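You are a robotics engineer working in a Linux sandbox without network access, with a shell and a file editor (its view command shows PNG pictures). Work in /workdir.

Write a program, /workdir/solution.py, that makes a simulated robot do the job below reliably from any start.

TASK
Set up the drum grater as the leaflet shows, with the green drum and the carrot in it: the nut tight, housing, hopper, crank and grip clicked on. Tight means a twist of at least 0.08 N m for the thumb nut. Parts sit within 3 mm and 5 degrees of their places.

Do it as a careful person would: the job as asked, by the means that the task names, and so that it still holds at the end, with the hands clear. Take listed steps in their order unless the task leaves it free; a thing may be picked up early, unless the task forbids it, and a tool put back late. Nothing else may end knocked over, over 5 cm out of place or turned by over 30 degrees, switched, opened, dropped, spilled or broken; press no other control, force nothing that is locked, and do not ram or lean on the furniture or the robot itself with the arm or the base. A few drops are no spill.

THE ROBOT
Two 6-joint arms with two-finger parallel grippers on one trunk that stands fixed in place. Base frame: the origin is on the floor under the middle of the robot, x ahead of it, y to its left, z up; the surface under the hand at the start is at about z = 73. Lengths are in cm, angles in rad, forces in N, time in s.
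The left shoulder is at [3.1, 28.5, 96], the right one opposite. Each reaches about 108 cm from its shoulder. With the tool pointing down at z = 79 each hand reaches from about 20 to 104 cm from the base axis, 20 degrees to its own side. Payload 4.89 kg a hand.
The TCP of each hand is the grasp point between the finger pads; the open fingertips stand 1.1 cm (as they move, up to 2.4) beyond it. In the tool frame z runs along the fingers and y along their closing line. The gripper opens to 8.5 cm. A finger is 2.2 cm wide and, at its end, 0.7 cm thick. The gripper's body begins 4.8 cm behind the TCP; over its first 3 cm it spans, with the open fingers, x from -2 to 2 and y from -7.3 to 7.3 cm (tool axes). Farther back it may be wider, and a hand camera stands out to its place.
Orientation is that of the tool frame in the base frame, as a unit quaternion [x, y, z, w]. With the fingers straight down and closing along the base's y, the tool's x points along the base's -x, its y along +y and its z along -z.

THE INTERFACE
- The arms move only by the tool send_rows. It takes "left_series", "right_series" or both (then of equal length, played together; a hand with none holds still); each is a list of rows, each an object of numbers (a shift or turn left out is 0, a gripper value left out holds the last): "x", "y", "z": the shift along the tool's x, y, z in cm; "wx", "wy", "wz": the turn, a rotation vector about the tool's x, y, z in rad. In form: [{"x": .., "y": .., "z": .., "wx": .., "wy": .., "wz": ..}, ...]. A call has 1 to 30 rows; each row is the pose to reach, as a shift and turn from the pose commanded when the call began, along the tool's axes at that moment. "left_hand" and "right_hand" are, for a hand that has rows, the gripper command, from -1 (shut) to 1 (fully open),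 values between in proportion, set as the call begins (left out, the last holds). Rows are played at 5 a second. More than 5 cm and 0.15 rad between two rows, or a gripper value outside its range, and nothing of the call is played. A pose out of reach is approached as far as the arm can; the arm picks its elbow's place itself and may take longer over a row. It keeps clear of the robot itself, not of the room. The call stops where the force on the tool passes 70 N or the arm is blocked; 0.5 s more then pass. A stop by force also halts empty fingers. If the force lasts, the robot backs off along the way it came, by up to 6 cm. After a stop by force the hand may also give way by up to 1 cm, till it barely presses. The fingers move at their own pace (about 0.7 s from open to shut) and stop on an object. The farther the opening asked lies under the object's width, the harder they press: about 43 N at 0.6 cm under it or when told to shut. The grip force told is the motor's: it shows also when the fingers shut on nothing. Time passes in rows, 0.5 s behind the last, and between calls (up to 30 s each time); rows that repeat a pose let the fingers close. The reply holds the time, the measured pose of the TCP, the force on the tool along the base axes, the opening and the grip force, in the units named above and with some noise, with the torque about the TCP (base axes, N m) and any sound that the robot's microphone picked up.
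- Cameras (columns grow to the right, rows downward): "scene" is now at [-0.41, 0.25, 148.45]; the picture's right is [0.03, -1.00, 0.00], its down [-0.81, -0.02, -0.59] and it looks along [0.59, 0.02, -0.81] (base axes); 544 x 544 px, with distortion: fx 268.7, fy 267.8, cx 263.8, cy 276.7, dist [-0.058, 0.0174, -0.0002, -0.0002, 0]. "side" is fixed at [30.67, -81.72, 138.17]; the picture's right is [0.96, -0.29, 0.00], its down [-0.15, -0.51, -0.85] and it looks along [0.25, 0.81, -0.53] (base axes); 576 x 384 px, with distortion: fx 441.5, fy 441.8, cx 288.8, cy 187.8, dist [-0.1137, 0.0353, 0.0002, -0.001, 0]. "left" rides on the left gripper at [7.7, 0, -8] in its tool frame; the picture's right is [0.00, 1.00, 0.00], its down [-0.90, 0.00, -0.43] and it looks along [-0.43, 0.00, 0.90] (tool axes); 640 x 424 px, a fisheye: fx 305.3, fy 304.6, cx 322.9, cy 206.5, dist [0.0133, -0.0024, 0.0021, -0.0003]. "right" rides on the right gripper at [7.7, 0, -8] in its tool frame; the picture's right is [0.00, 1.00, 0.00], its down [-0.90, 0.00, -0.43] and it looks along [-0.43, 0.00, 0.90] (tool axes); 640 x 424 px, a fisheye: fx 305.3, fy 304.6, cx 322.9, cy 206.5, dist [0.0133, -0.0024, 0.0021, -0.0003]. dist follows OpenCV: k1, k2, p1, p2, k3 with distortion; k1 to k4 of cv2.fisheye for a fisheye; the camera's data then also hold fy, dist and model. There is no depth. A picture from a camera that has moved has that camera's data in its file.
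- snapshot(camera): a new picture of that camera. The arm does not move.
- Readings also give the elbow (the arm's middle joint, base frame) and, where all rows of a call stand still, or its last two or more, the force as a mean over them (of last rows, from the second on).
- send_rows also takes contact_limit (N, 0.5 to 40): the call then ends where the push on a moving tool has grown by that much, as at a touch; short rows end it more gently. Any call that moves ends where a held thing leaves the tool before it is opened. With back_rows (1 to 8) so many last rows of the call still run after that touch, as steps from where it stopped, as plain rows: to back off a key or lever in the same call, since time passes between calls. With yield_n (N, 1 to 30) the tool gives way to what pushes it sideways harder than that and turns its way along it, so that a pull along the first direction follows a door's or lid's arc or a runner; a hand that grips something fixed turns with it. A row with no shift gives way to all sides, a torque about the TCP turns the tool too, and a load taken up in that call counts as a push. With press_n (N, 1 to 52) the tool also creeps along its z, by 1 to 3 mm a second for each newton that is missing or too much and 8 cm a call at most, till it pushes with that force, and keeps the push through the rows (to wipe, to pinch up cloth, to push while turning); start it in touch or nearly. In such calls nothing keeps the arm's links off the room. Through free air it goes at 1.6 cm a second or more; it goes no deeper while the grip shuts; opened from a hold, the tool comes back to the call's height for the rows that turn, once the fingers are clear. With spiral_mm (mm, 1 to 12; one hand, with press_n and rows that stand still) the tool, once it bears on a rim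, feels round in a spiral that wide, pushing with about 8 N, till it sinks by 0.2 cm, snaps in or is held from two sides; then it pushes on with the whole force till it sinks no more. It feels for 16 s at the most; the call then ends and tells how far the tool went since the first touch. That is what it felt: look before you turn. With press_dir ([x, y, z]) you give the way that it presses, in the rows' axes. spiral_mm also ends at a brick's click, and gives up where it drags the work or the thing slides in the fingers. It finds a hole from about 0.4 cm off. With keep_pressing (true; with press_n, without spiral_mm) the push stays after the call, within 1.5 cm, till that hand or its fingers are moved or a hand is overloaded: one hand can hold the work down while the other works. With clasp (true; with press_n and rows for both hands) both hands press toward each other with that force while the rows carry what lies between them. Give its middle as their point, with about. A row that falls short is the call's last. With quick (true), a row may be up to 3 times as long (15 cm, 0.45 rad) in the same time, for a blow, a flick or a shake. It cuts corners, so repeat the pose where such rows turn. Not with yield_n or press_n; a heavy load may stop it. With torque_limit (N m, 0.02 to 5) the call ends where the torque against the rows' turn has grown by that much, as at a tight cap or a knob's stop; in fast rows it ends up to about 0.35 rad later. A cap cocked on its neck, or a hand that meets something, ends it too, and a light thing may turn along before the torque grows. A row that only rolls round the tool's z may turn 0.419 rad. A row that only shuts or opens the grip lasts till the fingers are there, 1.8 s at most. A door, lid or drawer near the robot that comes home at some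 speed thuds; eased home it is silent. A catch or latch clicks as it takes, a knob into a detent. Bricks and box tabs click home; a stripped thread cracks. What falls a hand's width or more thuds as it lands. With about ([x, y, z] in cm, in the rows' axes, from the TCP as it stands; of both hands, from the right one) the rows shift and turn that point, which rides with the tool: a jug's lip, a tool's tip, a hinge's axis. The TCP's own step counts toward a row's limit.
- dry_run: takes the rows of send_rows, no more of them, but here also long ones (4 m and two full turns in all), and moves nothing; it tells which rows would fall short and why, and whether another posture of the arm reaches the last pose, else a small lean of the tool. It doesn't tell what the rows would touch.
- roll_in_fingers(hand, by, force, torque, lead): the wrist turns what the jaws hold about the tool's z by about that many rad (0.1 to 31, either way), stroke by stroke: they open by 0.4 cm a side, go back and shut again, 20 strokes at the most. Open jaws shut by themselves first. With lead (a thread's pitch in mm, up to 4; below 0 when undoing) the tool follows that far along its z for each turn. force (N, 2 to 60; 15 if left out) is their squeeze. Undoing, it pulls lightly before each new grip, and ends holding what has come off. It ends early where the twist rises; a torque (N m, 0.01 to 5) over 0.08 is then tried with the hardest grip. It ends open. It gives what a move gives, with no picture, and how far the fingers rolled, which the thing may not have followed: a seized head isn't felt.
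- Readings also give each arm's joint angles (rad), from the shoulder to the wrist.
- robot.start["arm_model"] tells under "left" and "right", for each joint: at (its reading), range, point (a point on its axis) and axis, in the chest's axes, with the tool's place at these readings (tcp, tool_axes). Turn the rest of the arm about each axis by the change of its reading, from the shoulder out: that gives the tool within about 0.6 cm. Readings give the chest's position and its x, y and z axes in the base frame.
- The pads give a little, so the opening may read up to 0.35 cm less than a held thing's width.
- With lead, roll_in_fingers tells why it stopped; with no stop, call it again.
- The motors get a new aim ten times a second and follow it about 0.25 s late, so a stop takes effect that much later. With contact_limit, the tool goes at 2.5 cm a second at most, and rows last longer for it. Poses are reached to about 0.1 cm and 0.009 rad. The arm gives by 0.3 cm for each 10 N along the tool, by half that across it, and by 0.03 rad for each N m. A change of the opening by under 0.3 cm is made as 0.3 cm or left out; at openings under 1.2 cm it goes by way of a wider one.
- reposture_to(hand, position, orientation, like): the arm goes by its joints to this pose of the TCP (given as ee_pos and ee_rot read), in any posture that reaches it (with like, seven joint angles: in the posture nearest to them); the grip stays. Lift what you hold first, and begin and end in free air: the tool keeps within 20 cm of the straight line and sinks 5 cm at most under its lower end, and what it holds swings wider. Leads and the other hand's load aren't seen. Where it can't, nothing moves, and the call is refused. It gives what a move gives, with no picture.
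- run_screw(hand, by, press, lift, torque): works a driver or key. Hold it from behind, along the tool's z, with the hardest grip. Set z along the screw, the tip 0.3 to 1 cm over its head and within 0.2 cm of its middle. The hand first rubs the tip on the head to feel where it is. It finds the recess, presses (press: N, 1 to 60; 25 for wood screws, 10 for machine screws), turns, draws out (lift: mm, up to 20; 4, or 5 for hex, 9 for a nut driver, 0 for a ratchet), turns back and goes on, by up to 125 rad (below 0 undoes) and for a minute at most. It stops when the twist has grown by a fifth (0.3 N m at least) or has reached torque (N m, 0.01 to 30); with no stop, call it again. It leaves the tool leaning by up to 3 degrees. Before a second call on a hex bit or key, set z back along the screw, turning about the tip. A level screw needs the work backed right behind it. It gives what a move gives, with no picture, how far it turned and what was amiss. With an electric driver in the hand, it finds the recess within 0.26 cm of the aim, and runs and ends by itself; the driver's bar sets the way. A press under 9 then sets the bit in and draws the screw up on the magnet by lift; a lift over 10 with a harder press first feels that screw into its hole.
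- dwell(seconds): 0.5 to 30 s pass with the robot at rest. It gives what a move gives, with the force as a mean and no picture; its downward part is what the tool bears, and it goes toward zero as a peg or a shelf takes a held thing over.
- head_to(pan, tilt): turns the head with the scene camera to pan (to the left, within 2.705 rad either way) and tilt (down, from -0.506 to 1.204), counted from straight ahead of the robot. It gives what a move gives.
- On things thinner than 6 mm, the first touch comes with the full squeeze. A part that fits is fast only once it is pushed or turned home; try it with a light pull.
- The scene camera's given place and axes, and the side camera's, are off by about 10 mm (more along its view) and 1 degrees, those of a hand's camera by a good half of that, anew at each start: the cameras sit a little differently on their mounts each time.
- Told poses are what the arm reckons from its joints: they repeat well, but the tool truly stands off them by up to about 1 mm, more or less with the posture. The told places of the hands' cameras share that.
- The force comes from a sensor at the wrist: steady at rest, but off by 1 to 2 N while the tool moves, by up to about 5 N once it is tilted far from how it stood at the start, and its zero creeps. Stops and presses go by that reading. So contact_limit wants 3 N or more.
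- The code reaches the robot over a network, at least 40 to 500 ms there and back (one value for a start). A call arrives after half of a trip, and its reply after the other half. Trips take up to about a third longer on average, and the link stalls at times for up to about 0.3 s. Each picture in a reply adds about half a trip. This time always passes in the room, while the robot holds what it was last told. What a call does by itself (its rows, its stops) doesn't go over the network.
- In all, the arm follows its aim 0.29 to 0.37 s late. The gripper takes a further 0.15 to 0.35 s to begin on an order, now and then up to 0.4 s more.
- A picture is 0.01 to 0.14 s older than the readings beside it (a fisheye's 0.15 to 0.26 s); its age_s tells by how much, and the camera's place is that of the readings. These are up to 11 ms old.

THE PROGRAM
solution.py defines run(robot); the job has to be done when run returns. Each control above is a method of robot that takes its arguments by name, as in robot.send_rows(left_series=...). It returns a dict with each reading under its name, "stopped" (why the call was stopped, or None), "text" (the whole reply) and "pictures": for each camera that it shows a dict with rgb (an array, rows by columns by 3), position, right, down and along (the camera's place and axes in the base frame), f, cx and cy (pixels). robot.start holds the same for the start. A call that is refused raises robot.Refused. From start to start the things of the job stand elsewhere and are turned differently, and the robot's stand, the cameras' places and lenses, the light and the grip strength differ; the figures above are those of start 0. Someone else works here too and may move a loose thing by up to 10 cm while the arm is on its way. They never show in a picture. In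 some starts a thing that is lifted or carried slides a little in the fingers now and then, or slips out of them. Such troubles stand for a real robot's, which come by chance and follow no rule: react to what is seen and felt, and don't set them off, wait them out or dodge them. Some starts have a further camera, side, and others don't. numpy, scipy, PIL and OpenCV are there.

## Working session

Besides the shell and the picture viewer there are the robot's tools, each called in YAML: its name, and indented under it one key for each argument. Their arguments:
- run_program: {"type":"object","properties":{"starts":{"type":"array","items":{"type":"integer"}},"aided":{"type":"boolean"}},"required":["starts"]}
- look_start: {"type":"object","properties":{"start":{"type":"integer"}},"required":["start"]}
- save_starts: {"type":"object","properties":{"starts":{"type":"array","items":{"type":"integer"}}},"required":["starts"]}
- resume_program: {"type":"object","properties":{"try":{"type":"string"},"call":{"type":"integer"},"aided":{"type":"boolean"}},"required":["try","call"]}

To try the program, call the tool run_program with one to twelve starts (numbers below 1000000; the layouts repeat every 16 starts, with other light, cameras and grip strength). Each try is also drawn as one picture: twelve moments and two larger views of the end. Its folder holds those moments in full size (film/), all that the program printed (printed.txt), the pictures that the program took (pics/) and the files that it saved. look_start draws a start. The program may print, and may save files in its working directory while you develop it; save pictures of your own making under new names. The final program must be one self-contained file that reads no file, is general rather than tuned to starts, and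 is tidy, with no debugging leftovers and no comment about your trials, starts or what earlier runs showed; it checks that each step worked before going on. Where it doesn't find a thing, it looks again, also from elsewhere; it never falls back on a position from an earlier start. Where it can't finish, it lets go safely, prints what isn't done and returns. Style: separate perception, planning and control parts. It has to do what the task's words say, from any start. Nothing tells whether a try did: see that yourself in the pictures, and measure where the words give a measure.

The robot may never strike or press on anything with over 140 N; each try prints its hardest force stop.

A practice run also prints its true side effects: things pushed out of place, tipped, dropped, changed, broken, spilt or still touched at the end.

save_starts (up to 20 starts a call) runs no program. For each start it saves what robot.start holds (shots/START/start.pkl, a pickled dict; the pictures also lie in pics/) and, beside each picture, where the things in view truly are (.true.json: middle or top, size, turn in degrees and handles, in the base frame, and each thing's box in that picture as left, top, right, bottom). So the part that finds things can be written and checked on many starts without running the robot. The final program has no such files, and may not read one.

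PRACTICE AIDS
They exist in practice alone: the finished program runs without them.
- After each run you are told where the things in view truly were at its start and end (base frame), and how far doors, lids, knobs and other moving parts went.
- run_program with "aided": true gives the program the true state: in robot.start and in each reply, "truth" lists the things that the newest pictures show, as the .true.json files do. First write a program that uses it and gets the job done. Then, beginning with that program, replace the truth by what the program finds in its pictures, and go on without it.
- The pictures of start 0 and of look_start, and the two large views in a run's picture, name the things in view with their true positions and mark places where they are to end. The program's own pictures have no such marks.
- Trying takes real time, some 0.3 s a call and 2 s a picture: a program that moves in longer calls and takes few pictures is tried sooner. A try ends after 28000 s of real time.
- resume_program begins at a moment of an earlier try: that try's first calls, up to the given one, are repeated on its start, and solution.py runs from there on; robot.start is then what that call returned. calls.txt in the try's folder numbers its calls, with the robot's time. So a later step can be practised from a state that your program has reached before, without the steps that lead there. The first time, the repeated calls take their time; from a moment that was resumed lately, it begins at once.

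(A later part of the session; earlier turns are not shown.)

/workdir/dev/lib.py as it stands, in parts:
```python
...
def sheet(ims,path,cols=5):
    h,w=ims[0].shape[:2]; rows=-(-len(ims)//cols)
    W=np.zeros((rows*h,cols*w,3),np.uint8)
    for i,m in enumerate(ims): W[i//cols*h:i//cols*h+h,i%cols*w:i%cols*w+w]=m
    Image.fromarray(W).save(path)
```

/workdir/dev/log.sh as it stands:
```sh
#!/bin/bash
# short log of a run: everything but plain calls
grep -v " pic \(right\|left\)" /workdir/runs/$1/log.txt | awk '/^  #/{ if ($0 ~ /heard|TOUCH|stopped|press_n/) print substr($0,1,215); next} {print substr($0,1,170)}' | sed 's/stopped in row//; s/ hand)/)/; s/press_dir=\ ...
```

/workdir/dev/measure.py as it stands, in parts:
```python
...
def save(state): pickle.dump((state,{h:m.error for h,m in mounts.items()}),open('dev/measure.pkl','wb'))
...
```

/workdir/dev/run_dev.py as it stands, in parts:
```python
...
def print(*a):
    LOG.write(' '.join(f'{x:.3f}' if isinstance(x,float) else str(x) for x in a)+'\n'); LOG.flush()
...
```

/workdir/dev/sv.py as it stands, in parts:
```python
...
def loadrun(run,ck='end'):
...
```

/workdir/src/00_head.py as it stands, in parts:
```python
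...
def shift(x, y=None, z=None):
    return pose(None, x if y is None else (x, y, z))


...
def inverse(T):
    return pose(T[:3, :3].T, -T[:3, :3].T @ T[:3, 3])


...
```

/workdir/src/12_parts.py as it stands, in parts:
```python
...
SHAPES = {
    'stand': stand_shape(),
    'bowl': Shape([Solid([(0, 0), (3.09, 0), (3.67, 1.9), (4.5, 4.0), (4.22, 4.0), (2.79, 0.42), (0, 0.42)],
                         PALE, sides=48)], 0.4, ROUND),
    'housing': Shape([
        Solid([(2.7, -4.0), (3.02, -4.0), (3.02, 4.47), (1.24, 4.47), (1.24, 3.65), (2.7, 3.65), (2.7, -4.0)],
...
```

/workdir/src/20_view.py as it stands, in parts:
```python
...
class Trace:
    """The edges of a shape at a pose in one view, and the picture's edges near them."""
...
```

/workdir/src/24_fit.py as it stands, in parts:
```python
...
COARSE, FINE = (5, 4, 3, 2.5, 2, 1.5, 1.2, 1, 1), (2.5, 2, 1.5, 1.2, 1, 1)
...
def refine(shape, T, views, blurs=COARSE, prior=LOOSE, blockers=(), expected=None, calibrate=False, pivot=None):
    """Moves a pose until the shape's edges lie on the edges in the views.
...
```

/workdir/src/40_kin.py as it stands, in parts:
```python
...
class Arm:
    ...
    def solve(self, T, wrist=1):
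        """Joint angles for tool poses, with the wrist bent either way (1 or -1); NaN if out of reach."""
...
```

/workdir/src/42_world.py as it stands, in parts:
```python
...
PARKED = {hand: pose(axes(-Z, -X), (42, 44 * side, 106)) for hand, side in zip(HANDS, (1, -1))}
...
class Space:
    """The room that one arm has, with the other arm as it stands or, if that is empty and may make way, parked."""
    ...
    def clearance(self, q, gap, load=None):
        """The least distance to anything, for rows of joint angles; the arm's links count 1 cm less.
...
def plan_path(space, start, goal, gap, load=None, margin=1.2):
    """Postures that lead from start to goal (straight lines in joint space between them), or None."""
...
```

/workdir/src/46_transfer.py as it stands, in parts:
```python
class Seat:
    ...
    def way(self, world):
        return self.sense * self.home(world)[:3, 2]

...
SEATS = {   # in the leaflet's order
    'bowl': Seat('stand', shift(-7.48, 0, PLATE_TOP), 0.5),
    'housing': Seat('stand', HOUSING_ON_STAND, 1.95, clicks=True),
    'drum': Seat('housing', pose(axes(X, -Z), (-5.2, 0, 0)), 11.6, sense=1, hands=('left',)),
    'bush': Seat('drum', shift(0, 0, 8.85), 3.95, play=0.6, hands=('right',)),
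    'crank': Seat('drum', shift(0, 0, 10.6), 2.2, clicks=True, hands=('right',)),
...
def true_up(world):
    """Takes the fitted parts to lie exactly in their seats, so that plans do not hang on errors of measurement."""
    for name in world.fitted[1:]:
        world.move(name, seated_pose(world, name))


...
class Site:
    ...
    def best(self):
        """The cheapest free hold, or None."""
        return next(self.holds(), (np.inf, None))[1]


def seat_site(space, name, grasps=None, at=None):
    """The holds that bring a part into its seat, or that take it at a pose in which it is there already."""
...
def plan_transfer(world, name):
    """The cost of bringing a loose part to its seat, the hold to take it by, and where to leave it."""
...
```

```bash
cd /workdir; grep -n "yield_n" runs/019_start54/log.txt | cut -c1-250; dev/log.sh 019_start54 | grep -v "fitted housing\|stand stand" | cut -c1-200 | sed -n '/== hopper/,$p' | head -80; grep -v "^ \|^==" runs/019_start54/log.txt | head
```

```text
500:  #355 t803  l10 yield_n=2 left_hand=-1.0 F [ 1.4  0.3 -1. ] M [0.05 0.18 0.12] gap 4.320 P [ 7.23 -1.29  6.46]   {'heard': 'snap'}
== hopper after call 364 real 2159 cpu 79
 examine hopper im95 q 0.75 moved [ 0.02 -0.02 0.06] [-0.4 -0. 0.1] at [10.75 -0.6 0.04]
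 confirm hopper im97 q 0.78 moved [-0. -0. -0.01] [0. 0. 0.1] at [10.75 -0.6 0.02]
 held hopper im98 q 0.73 moved [ 0. 0. -0.] [ 0.3 0.1 -0. ] at [10.72 -4.44 1.02]
 picked hopper right tilt 30 w 5.800 open 8.000
 held hopper im99 q 0.80 moved [-0.01 -0.02 -0.04] [-0.1 -0.1 0. ] at [-0.39 -0.02 25.43]
 held hopper im101 q 0.81 moved [-0.01 0. 0.01] [ 0. 0.1 -0. ] at [-0.31 0.01 22.5 ]
 #382 t860 r16 cl=5 F [0.7 0.6 1. ] M [-0.05 0.1 0.04] gap 5.750 P [-0.38 -0.34 23.46] 15 (right): TOUCH 
 advanced hopper short 0.176
 slid in hopper True short 0.176
 #383 t862 r4 press_n=18 F [ 1.5 -0.2 18.1] M [-0.08 0.02 0.03] gap 5.750 P [-0.4 -0.36 23.41] 
 #384 t863 r4 press_n=22.5 F [ 1.9 0.1 22.2] M [-0.05 0.07 0.02] gap 5.750 P [-0.38 -0.34 23.31] {'heard': 'snap'}
 #385 t865 r4 press_n=1.5 F [0.8 0.3 2.4] M [ 0.37 0.16 -0. ] gap 5.750 P [-0.38 -0.33 23.31] 
 CLICK hopper True snap grip force 0.100 34.700
 seated hopper im104 q 0.84 moved [-0.02 0.02 0.08] [ 0.1 0. -0.2] at [-0.39 -0. 19.35]
 SEATED hopper True [0.06 0.01 0.08]
== carrot after call 391 real 2272 cpu 82
 examine carrot im106 q 0.85 moved [-0.02 -0.03 0.07] [-0.7 -0. 0.3] at [-7.17 15.65 0.25]
 confirm carrot im108 q 0.73 moved [-0.02 0.01 -0. ] [0.4 0. 0.1] at [-7.19 15.67 0.24]
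 held carrot im109 q 0.77 moved [-0.05 0. -0.02] [-0. -0. -0.] at [-7.24 15.67 4.19]
 picked carrot left tilt 90 w 2.860 open 5.060
 held carrot im110 q 0.68 moved [ 0.03 -0.03 -0.07] [-0. -0.1 0. ] at [ -4.17 -13.5 21.29]
 held carrot im112 q 0.77 moved [ 0. -0.01 -0. ] [-0.1 -0. 0.1] at [ -4.17 -13.51 21.27]
 HANDED OVER by left
 held carrot im114 q 0.77 moved [-0. -0. -0.01] [ 0.1 0.1 -0. ] at [-0.49 -0.01 27.98]
 held carrot im116 q 0.72 moved [ 0.01 0.01 -0. ] [ 0.1 -0. -0. ] at [-0.35 -0. 24.94]
 advanced carrot short 0.025
 slid in carrot True short 0.025
 seated carrot im119 q 0.63 moved [-0.13 0.19 -0.17] [-2.6 -0.6 -0. ] at [-0.5 0.14 14.72]
 SEATED carrot True [-0.19 0.15 2.71]
== pusher after call 429 real 2475 cpu 104
 examine pusher im121 q 0.61 moved [ 0.02 0.02 -0.02] [-0.2 -0.1 0. ] at [-14.97 13.21 0.09]
 confirm pusher im123 q 0.69 moved [-0. -0. 0.01] [0. 0. 0.] at [-14.97 13.21 0.11]
 held pusher im124 q 0.39 moved [-0.05 0. 0.44] [ 0.8 -4.3 -0.4] at [-14.67 13.16 4.53]
 picked pusher right tilt 15 w 3.180 open 5.380
pusher: the pusher cannot reach its seat as it is held
pusher: the pusher cannot reach its seat as it is held
 held pusher im125 q 0.38 moved [-0.06 0.02 -0.04] [-6. 9. -1.3] at [-24.03 3.91 4.09]
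 #445 t1001 r8 cl=6 F [ 0.3 -0.2 0.5] M [-0.01 0.07 0.03] gap 2.580 P [-23.89 3.72 9.44] 5 (right): TOUCH 
 examine pusher im126 q 0.71 moved [ 0.52 0.15 -2.69] [ 3.5 -5.9 -7.9] at [-22.83 4.45 0.12]
 confirm pusher im128 q 0.65 moved [-0.02 0.01 -0. ] [-0. 0. 0.7] at [-22.84 4.46 0.12]
Traceback (most recent call last):
 File "solution.py", line 2752, in run
 if not TODO: _run(proxy)
 ~~~~^^^^^^^
 File "solution.py", line 2644, in run
 job.step(name)
 ~~~~~~~~^^^^^^
 File "solution.py", line 2740, in step
 CUR['base']=SEATS[name].base; checkpoint(name,self.body.robot,self.body); _step(self,name)
 ~~~~~^^^^^^^^^^^
 File "solution.py", line 2597, in step
 self.fitter.fit(name)
 ~~~~~~~~~~~~~~~^^^^^^
 File "solution.py", line 2560, in fit
 fast = self.put_in(name)
 File "solution.py", line 2539, in put_in
 hold, begun = self.take_to_seat(name)
 ~~~~~~~~~~~~~~~~~^^^^^^
 File "solution.py", line 2523, in take_to_seat
 handler.fetch(name)
 ~~~~~~~~~~~~~^^^^^^
 File "solution.py", line 2233, in fetch
 self.pick(name, take, views)
 ~~~~~~~~~^^^^^^^^^^^^^^^^^^^
 File "solution.py", line 2694, in g
 r=f(self,*a,**k); after(r,before,*a,**k); return r
 File "solution.py", line 2124, in pick
 self.take(name, hold, world.poses[name])
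 ~~~~~~~~~^^^^^^^^^^^^^^^^^^^^^^^^^^^^^^^
 File "solution.py", line 2111, in take
 self.grip(name, hold, hold.moved_with(name, T))
 ~~~~~~~~~^^^^^^^^^^^^^^^^^^^^^^^^^^^^^^^^^^^^^^
 File "solution.py", line 2102, in grip
 body.rest(hand, 2, opening=0)
 ~~~~~~~~~^^^^^^^^^^^^^^^^^^^^
 File "solution.py", line 1731, in rest
 return self.play(hand, [self.tool(hand)] * rows, opening, **options)
 ~~~~~~~~~^^^^^^^^^^^^^^^^^^^^^^^^^^^^^^^^^^^^^^^^^^^^^^^^^^^^
 File "solution.py", line 1711, in play
housing: the fingers missed the housing
housing: the fingers missed the housing
housing: the housing has slid in the fingers
grip: the grip was moved
pusher: the pusher cannot reach its seat as it is held
pusher: the pusher cannot reach its seat as it is held
Traceback (most recent call last):
TimeoutError: cap
```

```bash
cd /workdir; sed -n '/== pusher/,$p' runs/019_start54/log.txt | cut -c1-170 | head -50; sed -n '/== housing/,/== drum/p' runs/019_start54/log.txt | grep -v "stand stand"| cut -c1-170 | head -90
```

```text
== pusher after call 429 real 2475 cpu 104
  #430 t974  r19  F [ 0.5  0.7 -0.7] M [-0.1   0.09  0.03] gap 4.450 P    
  #431 pic right
  #432 t978  r14  F [ 0.4  0.8 -1. ] M [-0.13  0.09  0.05] gap 4.450 P    
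  #433 pic right
 examine pusher im121 q 0.61 moved [ 0.02  0.02 -0.02] [-0.2 -0.1  0. ] at [-14.97  13.21   0.09]
  #434 t981  r4 right_hand=0.27 F [ 0.1  0.9 -0.5] M [-0.15  0.05  0.09] gap 5.440 P [-13.28  13.3   12.02]   
  #435 pic right
 confirm pusher im123 q 0.69 moved [-0.   -0.    0.01] [0. 0. 0.] at [-14.97  13.21   0.11]
  #436 t982  r2  F [ 0.5  0.7 -0.4] M [-0.13  0.1   0.07] gap 5.440 P    
  #437 t985  r9 contact_limit=8 F [ 0.6  1.1 -0.6] M [-0.17  0.12  0.09] gap 5.440 P [-14.56  13.18   7.21]   
  #438 t987  r2 right_hand=-1.0 F [ 0.9  1.2 -0.4] M [-0.18  0.15  0.09] gap 3.200 P [-14.56  13.19   7.22]   
  #439 t989  r9 contact_limit=7 F [ 0.3  1.4 -1.9] M [-0.2   0.1   0.08] gap 2.580 P [-14.55  13.18  11.19]   
  #440 pic right
 held pusher im124 q 0.39 moved [-0.05  0.    0.44] [ 0.8 -4.3 -0.4] at [-14.67  13.16   4.53]
 picked pusher right tilt 15 w 3.180 open 5.380
pusher: the pusher cannot reach its seat as it is held
  #441 t992  r3  F [ 0.3  1.3 -1.9] M [-0.21  0.1   0.08] gap 2.580 P    
pusher: the pusher cannot reach its seat as it is held
  #442 t994  r3  F [ 0.6  1.2 -1.9] M [-0.19  0.15  0.07] gap 2.580 P    
  #443 t999  r20  F [ 0.8  0.7 -1.3] M [-0.08  0.1   0.02] gap 2.580 P    
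  #444 pic right
 held pusher im125 q 0.38 moved [-0.06  0.02 -0.04] [-6.   9.  -1.3] at [-24.03   3.91   4.09]
  #445 t1001  r8 contact_limit=6 F [ 0.3 -0.2  0.5] M [-0.01  0.07  0.03] gap 2.580 P [-23.89   3.72   9.44]  stopped in row 5 (right hand): TOUCH 
  #446 t1003  r2 right_hand=0.27 F [ 0.4 -0.  -0.4] M [-0.01  0.05  0.03] gap 5.370 P [-23.88   3.72   9.44]   
  #447 t1004  r5  F [ 0.5  0.2 -0.9] M [0.   0.04 0.02] gap 5.370 P    
  #448 t1008  r13  F [0.6 1.  0.1] M [-0.17  0.11  0.04] gap 5.370 P    
  #449 pic right
  #450 t1012  r13  F [ 0.9  0.4 -0.2] M [-0.06  0.16  0.06] gap 5.370 P    
  #451 pic right
 stand stand im126 q 0.62 moved [ 0.01 -0.01 -0.09] [-0.  -0.  -0.1] at [0.1  0.01 0.02]
  #452 t1018  r15  F [ 0.5  0.5 -0.4] M [-0.07  0.09  0.04] gap 5.370 P    
  #453 pic right
  #454 t1021  r14  F [ 0.5  0.9 -0.9] M [-0.18  0.09  0.05] gap 5.370 P    
  #455 pic right
 examine pusher im126 q 0.71 moved [ 0.52  0.15 -2.69] [ 3.5 -5.9 -7.9] at [-22.83   4.45   0.12]
  #456 t1025  r7 right_hand=0.27 F [ 0.9  0.4 -0.7] M [-0.1   0.16  0.05] gap 5.370 P [-22.9    4.48  12.23]   
  #457 pic right
 confirm pusher im128 q 0.65 moved [-0.02  0.01 -0.  ] [-0.   0.   0.7] at [-22.84   4.46   0.12]
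  #458 t1026  r2  F [ 0.5  0.1 -0.3] M [-0.04  0.11  0.04] gap 5.370 P    
  #459 t1029  r10 contact_limit=8 F [ 0.6  0.5 -0.3] M [-0.09  0.1   0.05] gap 5.370 P [-22.81   4.46   7.24]   
Traceback (most recent call last):
  File "solution.py", line 2752, in run
    if not TODO: _run(proxy)
                 ~~~~^^^^^^^
  File "solution.py", line 2644, in run
    job.step(name)
    ~~~~~~~~^^^^^^
  File "solution.py", line 2740, in step
    CUR['base']=SEATS[name].base; checkpoint(name,self.body.robot,self.body); _step(self,name)
== housing after call 61 real 187 cpu 37
  #62 t143  l19  F [-0.1  0.1 -0.3] M [ 0.   -0.01 -0.01] gap 8.530 P    
  #63 t146  r14  F [ 0.6 -0.   0. ] M [ 0.01  0.07 -0.  ] gap 2.010 P    
  #64 pic right
  #65 t150  r14  F [-0.1  0.2  0.5] M [-0.05 -0.04  0.01] gap 2.010 P    
  #66 pic right
 examine housing im11 q 0.77 moved [-0.02 -0.04 -0.01] [ 0.1 -0.  -0. ] at [ -2.46 -10.75   3.03]
  #67 t154  r9 right_hand=0.45 F [ 0.2 -0.4  0.1] M [0.03 0.04 0.  ] gap 6.260 P [ -0.21 -15.83   8.05]   
  #68 pic right
 confirm housing im13 q 0.68 moved [ 0.   -0.    0.02] [0.1 0.1 0. ] at [ -2.45 -10.75   3.05]
  #69 t155  r2  F [ 0.1 -0.  -0.3] M [-0.05  0.02  0.01] gap 6.260 P    
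  #70 t158  r10 contact_limit=8 F [-0.2  0.   0.4] M [-0.01 -0.02  0.01] gap 6.260 P [  0.09 -16.48   3.13]   
  #71 t160  r2 right_hand=-1.0 F [ 0.1 -0.3  0.5] M [ 0.07 -0.07  0.01] gap 4.010 P [  0.1  -16.47   3.15]   
  #72 t162  r9 contact_limit=7 F [-0.2 -0.3 -3.2] M [-0.1  -0.05 -0.01] gap 4.010 P [  0.09 -16.48   7.1 ]   
  #73 pic right
 held housing im14 q 0.74 moved [ 0.29 -0.42  1.31] [14.3  7.  -0.9] at [ -2.09 -11.26   8.71]
 picked housing right tilt 105 w 3.960 open 6.160
  #74 t168  r20  F [ 0.2  1.3 -3.3] M [-0.04  0.09  0.1 ] gap 4.010 P    
  #75 t174  l26 left_hand=0.31 F [-0.  -2.5  0.5] M [0.11 0.06 0.31] gap 5.510 P [-10.   -11.16  25.02]   
  #76 pic right
  #77 pic left
 held housing im15 q 0.23 moved [-0.04  0.05  0.02] [-1.   0.4  0.5] at [  1.35 -14.69  22.02]
  #78 t176  l2  F [-0.9 -1.1 -2.1] M [0.1  0.13 0.29] gap 5.580 P    
  #79 t178  l10 contact_limit=8 F [ 0.  -1.8 -1.5] M [0.07 0.1  0.25] gap 5.580 P [ -8.72 -11.74  24.61]  stopped in row 4 (left hand): TOUCH 
  #80 t179  l2 left_hand=0.31 F [-0.4 -2.  -2.1] M [0.05 0.11 0.27] gap 5.580 P [ -8.75 -11.71  24.65]   
  #81 t181  l5  F [ 0.3 -2.3  0.3] M [0.1  0.04 0.28] gap 5.510 P    
housing: the fingers missed the housing
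  #82 t182  r3  F [ 0.4  1.8 -2.6] M [-0.13  0.06  0.19] gap 4.010 P    
  #83 t188  l26  F [ 0.5 -0.3 -0.1] M [ 0.05  0.07 -0.02] gap 5.510 P    
  #84 t190  r2  F [ 0.4  1.3 -3.1] M [-0.06  0.1   0.12] gap 4.010 P    
  #85 t193  l15 left_hand=0.31 F [ 0.3 -2.1  0.6] M [0.08 0.08 0.24] gap 5.510 P [-10.01 -11.19  24.97]   
  #86 pic right
  #87 pic left
 held housing im17 q 0.31 moved [-0.06  0.02  0.03] [ 0.  -0.2  0.1] at [  1.41 -14.66  21.98]
  #88 t196  l2  F [-1.8 -1.4 -0.5] M [0.11 0.18 0.28] gap 5.580 P    
  #89 t197  l10 contact_limit=8 F [ 0.3 -2.3 -0.3] M [0.07 0.03 0.28] gap 5.580 P [ -8.67 -11.73  24.54]  stopped in row 4 (left hand): TOUCH 
  #90 t198  l2 left_hand=0.31 F [-0.1 -2.  -1.8] M [0.06 0.08 0.24] gap 5.580 P [ -8.69 -11.73  24.61]   
  #91 t200  l5  F [ 0.8 -2.6  0.1] M [0.11 0.03 0.3 ] gap 5.510 P    
housing: the fingers missed the housing
  #92 t201  r3  F [ 0.7  1.6 -3. ] M [-0.1   0.13  0.17] gap 4.010 P    
  #93 t205  l15  F [ 0.5 -0.2  0.1] M [ 0.03  0.07 -0.02] gap 5.510 P    
  #94 t212  r30  F [ 0.4 -0.  -2.6] M [-0.   -0.1   0.01] gap 4.010 P    
  #95 t214  r5  F [ 0.4 -0.3 -2.6] M [ 0.12 -0.07  0.01] gap 4.010 P    
  #96 pic right
 held housing im19 q 0.66 moved [-0.06 -0.07  0.03] [-0.1  0.1  0. ] at [-24.29   2.91   7.09]
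  #97 t216  r8 contact_limit=6 F [ 0.6  0.2 -2.4] M [ 0.03 -0.02  0.01] gap 4.010 P [-20.16   7.07   7.05]  stopped in row 3 (right hand): TOUCH 
  #98 t217  r2 right_hand=0.45 F [ 0.4 -0.1 -0.2] M [0.01 0.04 0.02] gap 6.150 P [-20.13   7.08   7.04]   
  #99 t219  r5  F [ 0.5 -0.1 -0.8] M [ 0.05  0.02 -0.01] gap 6.150 P    
  #100 t224  r20  F [0.1 0.4 0. ] M [-0.07  0.   -0.  ] gap 6.150 P    
  #101 pic right
  #102 t227  r9  F [-0.1  0.3 -0.5] M [-0.04 -0.01 -0.  ] gap 6.150 P    
  #103 pic right
  #104 t231  r13  F [ 0.2  0.5 -0.6] M [-0.08  0.04 -0.01] gap 6.150 P    
  #105 t236  l16  F [ 0.3 -0.4  0.5] M [ 0.06  0.04 -0.01] gap 5.510 P    
  #106 pic left
  #107 t240  l14  F [ 0.5 -0.1 -0.3] M [ 0.02  0.06 -0.02] gap 5.510 P    
  #108 pic left
 examine housing im21 q 0.74 moved [ 1.41  1.39 -3.97] [-0.7  0.5  1.4] at [-22.84   4.28   3.05]
  #109 t245  l16  F [0.4 0.1 0.2] M [ 0.01  0.07 -0.01] gap 5.510 P    
  #110 t252  r28 right_hand=0.45 F [ 0.3 -0.   0. ] M [0.   0.03 0.01] gap 6.150 P [-18.85   8.59   8.07]   
  #111 t253  r2  F [ 0.6 -0.1  0. ] M [ 0.01  0.1  -0.  ] gap 6.150 P    
  #112 pic right
 confirm housing im23 q 0.70 moved [ 0.01  0.01 -0.  ] [0.1 0.1 0. ] at [-22.83   4.29   3.05]
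  #113 t254  r2  F [-0.1 -0.3 -0.3] M [ 0.04 -0.01  0.  ] gap 6.150 P    
  #114 t257  r10 contact_limit=8 F [-0.  -0.2  0. ] M [ 0.02 -0.01  0.01] gap 6.150 P [-18.53   8.76   3.12]   
  #115 t260  r2 right_hand=-1.0 F [-0.  -1.2  0.4] M [-0.07 -0.02  0.05] gap 4.010 P [-18.52   8.75   3.12]   
  #116 t262  r9 contact_limit=7 F [ 0.4 -0.7 -2.7] M [ 0.18 -0.05  0.  ] gap 4.010 P [-18.58   8.85   7.14]   
  #117 pic right
 held housing im24 q 0.70 moved [0.53 0.42 0.94] [-9.6 10.7  0.6] at [-22.26   4.85   8.37]
 picked housing right tilt 105 w 3.960 open 6.160
  #118 t270  r30  F [ 0.   1.9 -3. ] M [-0.23  0.13  0.15] gap 4.010 P    
  #119 t272  r7  F [ 0.1  1.7 -2.9] M [-0.11  0.1   0.15] gap 4.010 P    
  #120 t278  l24 left_hand=0.31 F [-0.6 -2.8 -0.3] M [ 0.09 -0.04  0.3 ] gap 5.510 P [-8.26 -9.21 25.37]   
  #121 pic right
  #122 pic left
 held housing im25 q 0.42 moved [ 0.01  0.24 -1.04] [ 1.7 12.   3.1] at [  1.01 -14.1   20.5 ]
housing: the housing has slid in the fingers
  #123 t280  r3  F [ 0.1  1.8 -2.8] M [-0.12  0.08  0.17] gap 4.010 P    
  #124 t286  l24  F [ 0.4 -0.1 -0.3] M [ 0.04  0.07 -0.01] gap 5.510 P    
  #125 t288  r7  F [-0.2  1.8 -2.2] M [-0.02 -0.11  0.2 ] gap 4.010 P    
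  #126 t292  l17 left_hand=0.31 F [-0.1 -1.1  0.7] M [0.18 0.02 0.06] gap 5.510 P [ -7.04 -11.7   29.06]   
  #127 pic right
  #128 pic left
 held housing im27 q 0.75 moved [-0.15  0.03 -0.25] [ 0.9  2.7 -1.7] at [ -1.7  -14.18  18.13]
  #129 t294  l2  F [ 0.1 -1.2  1. ] M [0.21 0.07 0.06] gap 5.510 P    
  #130 t297  l10 contact_limit=8 F [-0.1 -1.1  1. ] M [0.2  0.03 0.06] gap 5.510 P [ -5.13 -13.19  24.51]   
  #131 t300  l2 left_hand=-1.0 F [ 0.4 -1.4  1.7] M [0.18 0.19 0.07] gap 4.010 P [ -5.12 -13.19  24.54]   
  #132 t301  r2 right_hand=0.17 F [-0.4  2.  -0.1] M [-0.01 -0.11  0.2 ] gap 4.930 P [ -4.   -13.97  24.01]   
  #133 t303  r5  F [-0.4  2.  -0.5] M [-0.   -0.06  0.2 ] gap 4.960 P    
  #134 pic left
```

```bash
cd /workdir; python3 -c "
from PIL import Image
a=Image.open('runs/019_start54/ov3.png'); print(a.size)
b=Image.open('runs/019_start54/ov0.png'); print(b.size)
W=Image.new('RGB',(1920,a.size[1]+480)); W.paste(a,(0,0)); W.paste(b.crop((0,240,1920,720)),(0,a.size[1])); W.save('/tmp/o.png')"
```

```text
(1920, 480)
(1920, 1200)
```

View /tmp/o.png

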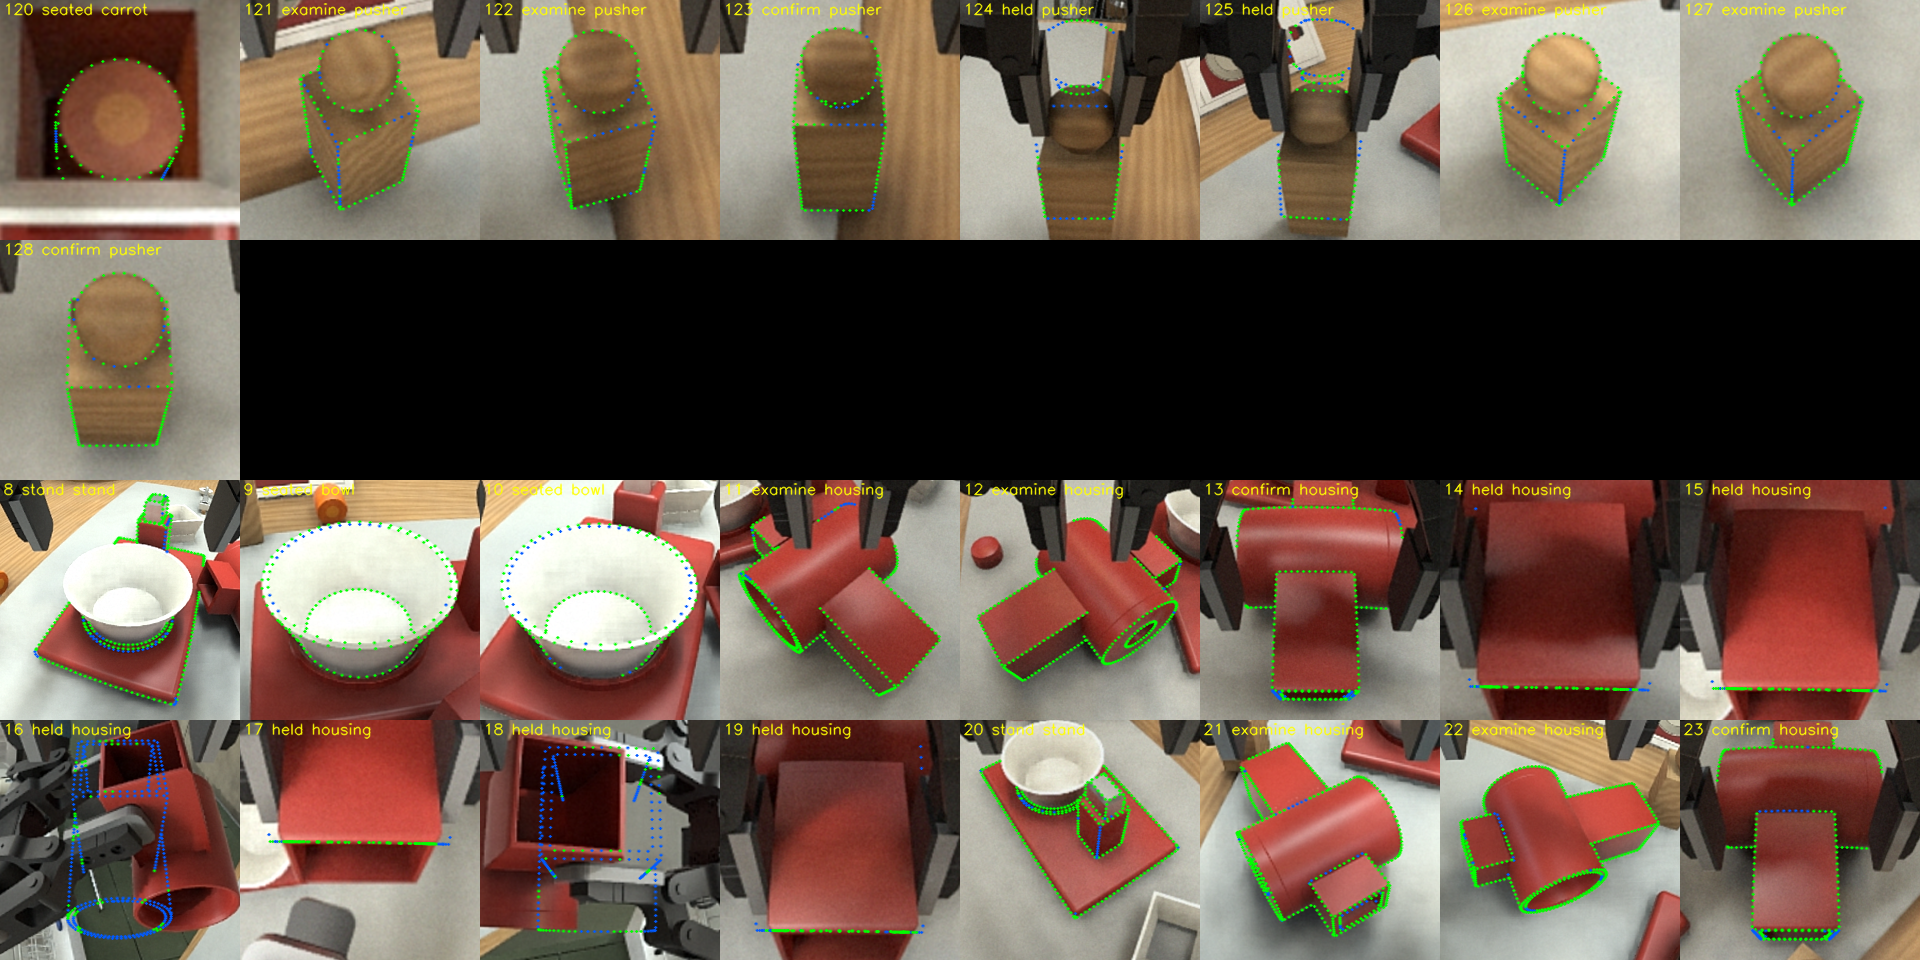

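```bash
cd /workdir; cat > /tmp/a.py <<'EOF'
exec(open('/workdir/dev/sv.py').read())
w,V=loadrun('019_start54','housing')
def full(v,items):
    im=v.rgb.copy(); im[v.usable==0]=(im[v.usable==0]*0.6+np.array([0,0,70])).astype(np.uint8)
    for s,T,c in items:
        t=Trace(s,T,v,3)
        for p in t.pixels: cv2.circle(im,(int(p[0]*16),int(p[1]*16)),14,c,-1,cv2.LINE_AA,4)
    return im[::-1,::-1].copy()
T0=refine(SHAPES['housing'],w.poses['housing'],[V[64],V[66],V[68]],COARSE)
tool=V[73].tool; lies=inverse(shift(0,0,-3.95)@tool)@T0
ims=[]
for n in (73,76): ims.append(full(V[n],[(SHAPES['housing'],V[n].tool@lies,(0,255,0))]))
ims.append(full(V[77],[(SHAPES['housing'],V[76].tool@lies,(0,255,0))]))
for n in (117,121,122): ims.append(full(V[n],[]))
sheet(ims,'/tmp/o.png',3)
EOF
OPENBLAS_NUM_THREADS=1 python3 /tmp/a.py
```

```text
(no output)
```

View /tmp/o.png

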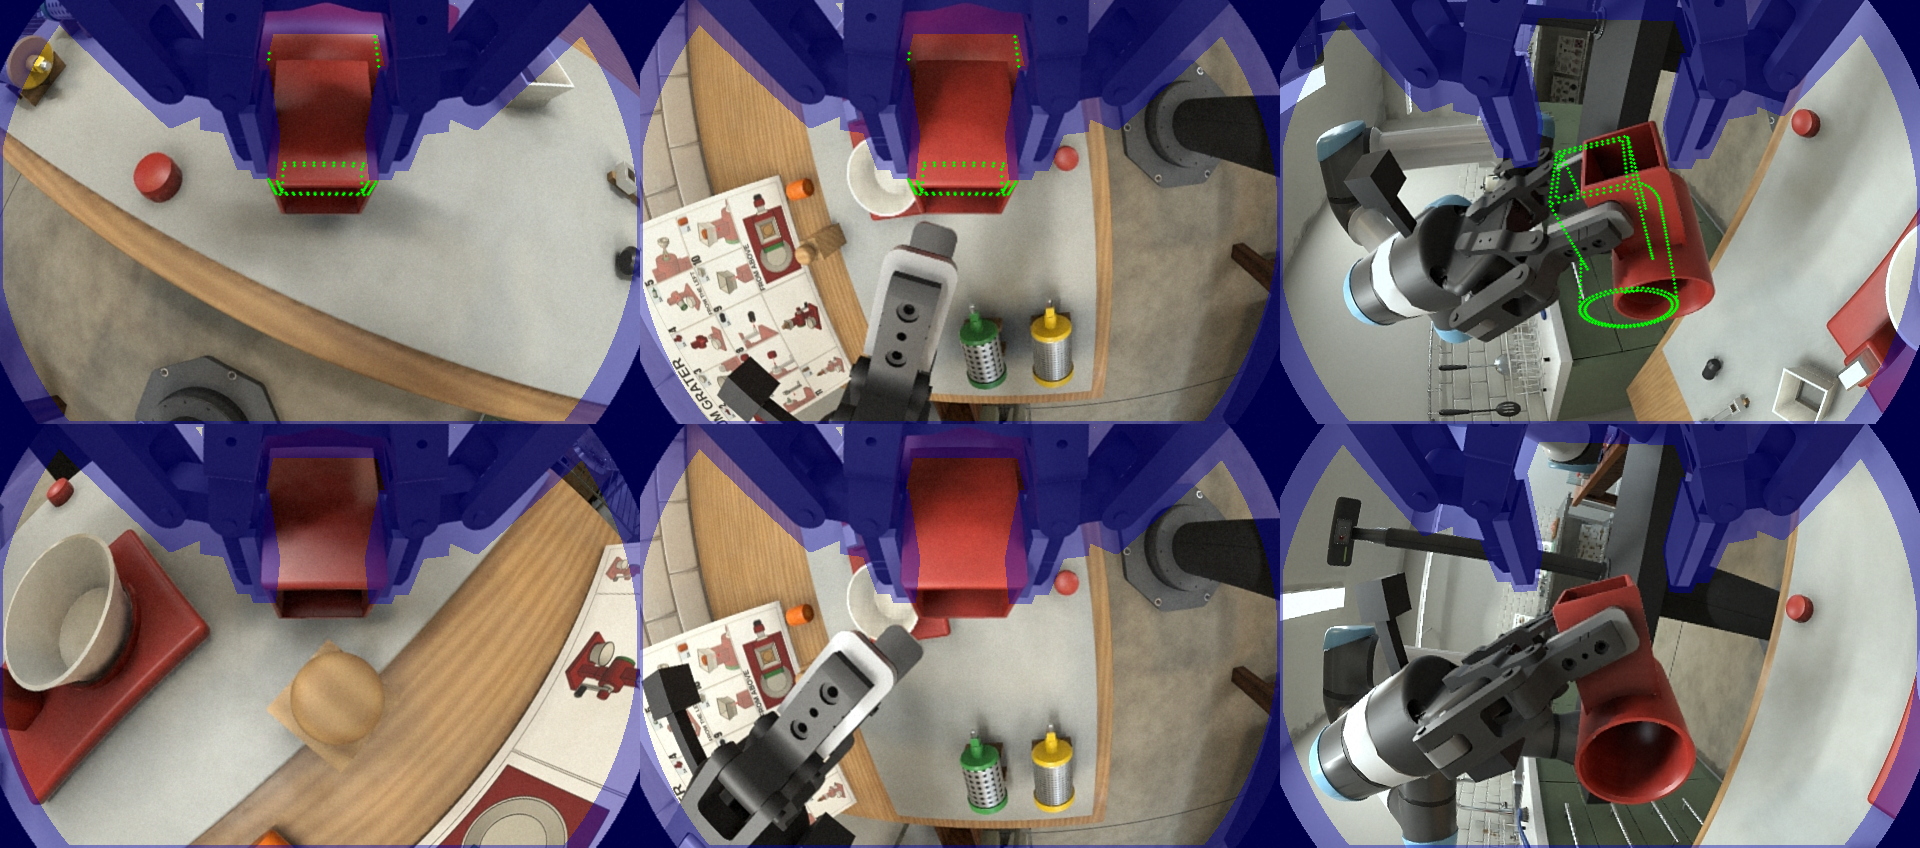

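```bash
cd /workdir; cat > /tmp/a.py <<'EOF'
exec(open('/workdir/dev/sv.py').read())
w,V=loadrun('019_start16','bush'); true_up(w)
p=plan_transfer(w,'bush'); h=p[1]; print(p[0],h.grasp.tilt,p[2])
w.poses.pop('bush'); w.held['right']=('bush',inverse(h.grasp.tool)); w.gaps['right']=3.2
arm=w.arms['right']; w.joints['right']=arm.solve(shift(0,0,4)@h.tool)[0]
S=seat_site(Space(w,'right',making_way=True),'bush',[h.grasp]).best(); seat=SEATS['bush']
sp=Space(w,'right')
print('start',w.joints['right'].round(2),sp.clearance(w.joints['right'],3.2,w.held['right']),sp.clearance(w.joints['right'],3.2))
for d in (2,3,4,5):
    q=arm.solve(shift(-seat.way(w)*(seat.lead+d))@S.tool)[0]; print(d,q.round(2),sp.clearance(q,3.2,w.held['right']))
t=time.time(); print(plan_path(sp,w.joints['right'],q,3.2,w.held['right']),time.time()-t)
qp=arm.solve(PARKED['right'])[0]
print(plan_path(sp,w.joints['right'],qp,3.2,w.held['right'])); print(plan_path(sp,qp,q,3.2,w.held['right']))
EOF
OPENBLAS_NUM_THREADS=1 python3 /tmp/a.py;  sed -n '/== bush/,$p' runs/019_start16/log.txt | cut -c1-170 | head -64
```

```text
2.3893249525137925 60 seat
start [0.78 0.64 1.63 2.23 1.55 0.77] [2.5] [2.5]
2 [ 0.04  0.59  1.54  1.9   1.04 -1.53] [2.072]
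3 [ 0.02  0.59  1.55  1.89  1.04 -1.55] [2.5]
4 [ 0.01  0.58  1.55  1.88  1.05 -1.56] [2.5]
5 [-0.01  0.58  1.56  1.87  1.05 -1.58] [2.5]
None 0.5772860050201416
[array([0.781, 0.558, 1.575, 2.097, 1.551, 0.765]), array([ 0.728,  0.006,  1.272,  1.174,  1.609, -0.013]), array([-0.436, -0.316,  1.526,  1.21 ,  1.571, -0.436]), array([-0.436, -0.369,  2.078,  1.709,  1.571, -0.436])]
[array([-0.009,  0.577,  1.558,  1.875,  1.05 , -1.58 ])]
== bush after call 133 real 405 cpu 46
  #134 t290  r24  F [-0.4  0.7 -0.9] M [-0.1  -0.07  0.01] gap 4.950 P    
  #135 pic right
  #136 t294  r14  F [-1.1  0.8 -0.8] M [-0.12 -0.15  0.03] gap 4.950 P    
  #137 pic right
 examine bush im38 q 0.76 moved [ 0.    0.04 -0.03] [-0.7 -0.2 -0.3] at [-15.41 -22.72  -0.4 ]
  #138 t299  r15 right_hand=0.27 F [-0.8  0.2 -1.2] M [-0.04 -0.11  0.01] gap 5.430 P [-15.45 -24.29   7.45] LF [-0.7 -0.3 -1.1] [ 0.04 -0.05  0.01] LP [-6.11 -0.03 12.81
  #139 pic right
 confirm bush im40 q 0.86 moved [-0. -0. -0.] [-0.2 -0.  -0. ] at [-15.41 -22.72  -0.4 ]
  #140 t300  r2  F [-0.7 -0.  -0.5] M [ 0.   -0.12  0.04] gap 5.430 P    
  #141 t303  r9 contact_limit=8 F [-1.3  0.3  0.1] M [-0.04 -0.19  0.03] gap 5.430 P [-15.44 -24.39   2.41] LF [-1.  -0.2 -1.1] [ 0.03 -0.07  0.  ] LP [-6.11 -0.03 12.81]
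  #142 t304  r2 right_hand=-1.0 F [-0.8 -0.1  0.3] M [ 0.01 -0.12  0.03] gap 3.210 P [-15.43 -24.38   2.41] LF [-0.8 -0.2 -1.2] [ 0.04 -0.07  0.01] LP [-6.11 -0.03 12.81]
  #143 t307  r9 contact_limit=7 F [-1.2 -0.1 -1.4] M [ 0.   -0.17  0.01] gap 3.210 P [-15.5  -24.37   6.41] LF [-0.9 -0.5 -1. ] [ 0.08 -0.09  0.01] LP [-6.11 -0.03 12.81]
  #144 pic right
 held bush im41 q 0.70 moved [-0.06 -0.01 -0.01] [-0.2  0.1  0.1] at [-15.56 -22.73   3.59]
 picked bush right tilt 60 w 3.180 open 5.380
  #145 t309  l4 press_n=4 press_dir=[-1.  0.  0.] F [-1.8 -0.3 -0.8] M [ 0.05 -0.09  0.03] gap 5.640 P [-5.92 -0.02 12.76] LF [-1.8 -0.3 -0.8] [ 0.05 -0.09  0.03] LP [-5.
bush: no free path
  #146 t311  r3  F [-1.  -0.2 -1.2] M [ 0.01 -0.14  0.01] gap 3.210 P    
  #147 t313  l4 press_n=4 press_dir=[-1.  0.  0.] F [-4.2 -0.8 -1.8] M [ 0.05 -0.14  0.07] gap 5.640 P [-5.92 -0.02 12.77] LF [-4.2 -0.8 -1.8] [ 0.05 -0.14  0.07] LP [-5.
bush: no free path
  #148 t315  r3  F [-1.1 -0.2 -1.2] M [ 0.01 -0.17  0.02] gap 3.210 P    
  #149 t322  r30  F [ 0.4 -0.1  1.5] M [-0.19  0.03  0.06] gap 3.210 P    
  #150 t323  r2  F [0.6 0.3 1.1] M [-0.17  0.04  0.09] gap 3.210 P    
  #151 pic right
 held bush im42 q 0.70 moved [-0.05 -0.    0.  ] [0.1 0.1 0. ] at [-23.33   1.75   3.98]
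  #152 t325  r8 contact_limit=6 F [ 0.4 -0.2  2.1] M [-0.26  0.02  0.08] gap 3.210 P [-23.37   0.31   3.79] LF [-3.9 -0.6 -1.2] [ 0.07 -0.11  0.07] LP [-5.91 -0.   12.79]
  #153 t329  r16 contact_limit=4 F [1.  0.6 2.5] M [-0.21  0.1   0.16] gap 3.210 P [-23.31   0.24   2.85] LF [-1.5 -0.4 -0.4] [ 0.09 -0.08  0.03] LP [-5.91 -0.   12.79] s
  #154 t330  r2 right_hand=0.27 F [1.2 0.3 1.6] M [-0.21  0.09  0.16] gap 5.400 P [-23.31   0.24   2.85] LF [-1.1 -0.4 -0.7] [ 0.07 -0.07  0.02] LP [-5.92 -0.   12.77]  
  #155 t332  r5  F [0.7 0.  0.8] M [-0.11  0.06  0.09] gap 5.400 P    
  #156 t339  r30  F [-0.2  0.4 -0.4] M [-0.03 -0.04 -0.01] gap 5.400 P    
  #157 t340  r1  F [ 0.2  0.9 -0. ] M [-0.13  0.01  0.02] gap 5.400 P    
  #158 pic right
  #159 t344  r16  F [-0.1 -0.  -0.4] M [ 0.   -0.01  0.02] gap 5.400 P    
  #160 pic right
 stand stand im43 q 0.68 moved [-0.02 -0.01 -0.02] [ 0.  -0.1  0. ] at [0.01 0.   0.01]
bush: the bush was moved
  #161 t357  r20  F [ 0.7 -0.2  1.1] M [-0.07  0.06  0.08] gap 5.400 P    
  #162 pic right
  #163 t359  r4  F [ 0.7 -0.3  1.3] M [-0.1   0.07  0.09] gap 5.400 P    
  #164 pic right
 HUNTED bush [-23.336   1.745  -0.029] [ 0.004 -0.002  1.   ]
  #165 t370  r30  F [1.7 1.1 0.3] M [-0.16  0.17  0.2 ] gap 5.400 P    
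  #166 pic right
  #167 t377  r30  F [1.4 0.9 0.3] M [-0.14  0.13  0.15] gap 5.400 P    
  #168 t379  r4  F [1.1 1.2 1. ] M [-0.21  0.08  0.14] gap 5.400 P    
  #169 pic right
 examine bush im43 q 0.86 moved [-0.   -0.04 -0.03] [-0.2  0.1  0. ] at [-23.34   1.7   -0.06]
bush: no free path
  #170 t386  r29  F [-0.5 -0.  -0.1] M [-0.02 -0.06 -0.02] gap 5.400 P    
  #171 pic right
  #172 t391  r16  F [ 0.2  0.4 -0.1] M [-0.07  0.03  0.03] gap 5.400 P    
  #173 pic right
 stand stand im45 q 0.69 moved [ 0.01  0.02 -0.03] [ 0. -0. -0.] at [ 0.02  0.02 -0.02]
bush: the bush was moved
  #174 t404  r20  F [0.2 0.  0.4] M [-0.05  0.03  0.04] gap 5.400 P    
  #175 pic right
  #176 t406  r4  F [ 0.3 -0.5  0.6] M [0.   0.03 0.04] gap 5.400 P    
  #177 pic right
 HUNTED bush [-23.497   1.919  -0.294] [0.023 0.015 1.   ]
  #178 t416  r30  F [0.9 2.  0.5] M [-0.27  0.07  0.17] gap 5.400 P    
  #179 pic right
 examine bush im45 q 0.87 moved [ 0.15 -0.2   0.21] [-1.3 -0.9  0. ] at [-23.33   1.7   -0.09]
  #180 t421  r18 right_hand=0.27 F [0.8 0.1 0.4] M [-0.07  0.06  0.09] gap 5.400 P [-21.02  -2.12   6.43] LF [-0.9 -0.3 -0.6] [ 0.05 -0.05  0.01] LP [-5.92 -0.   12.78]  
```

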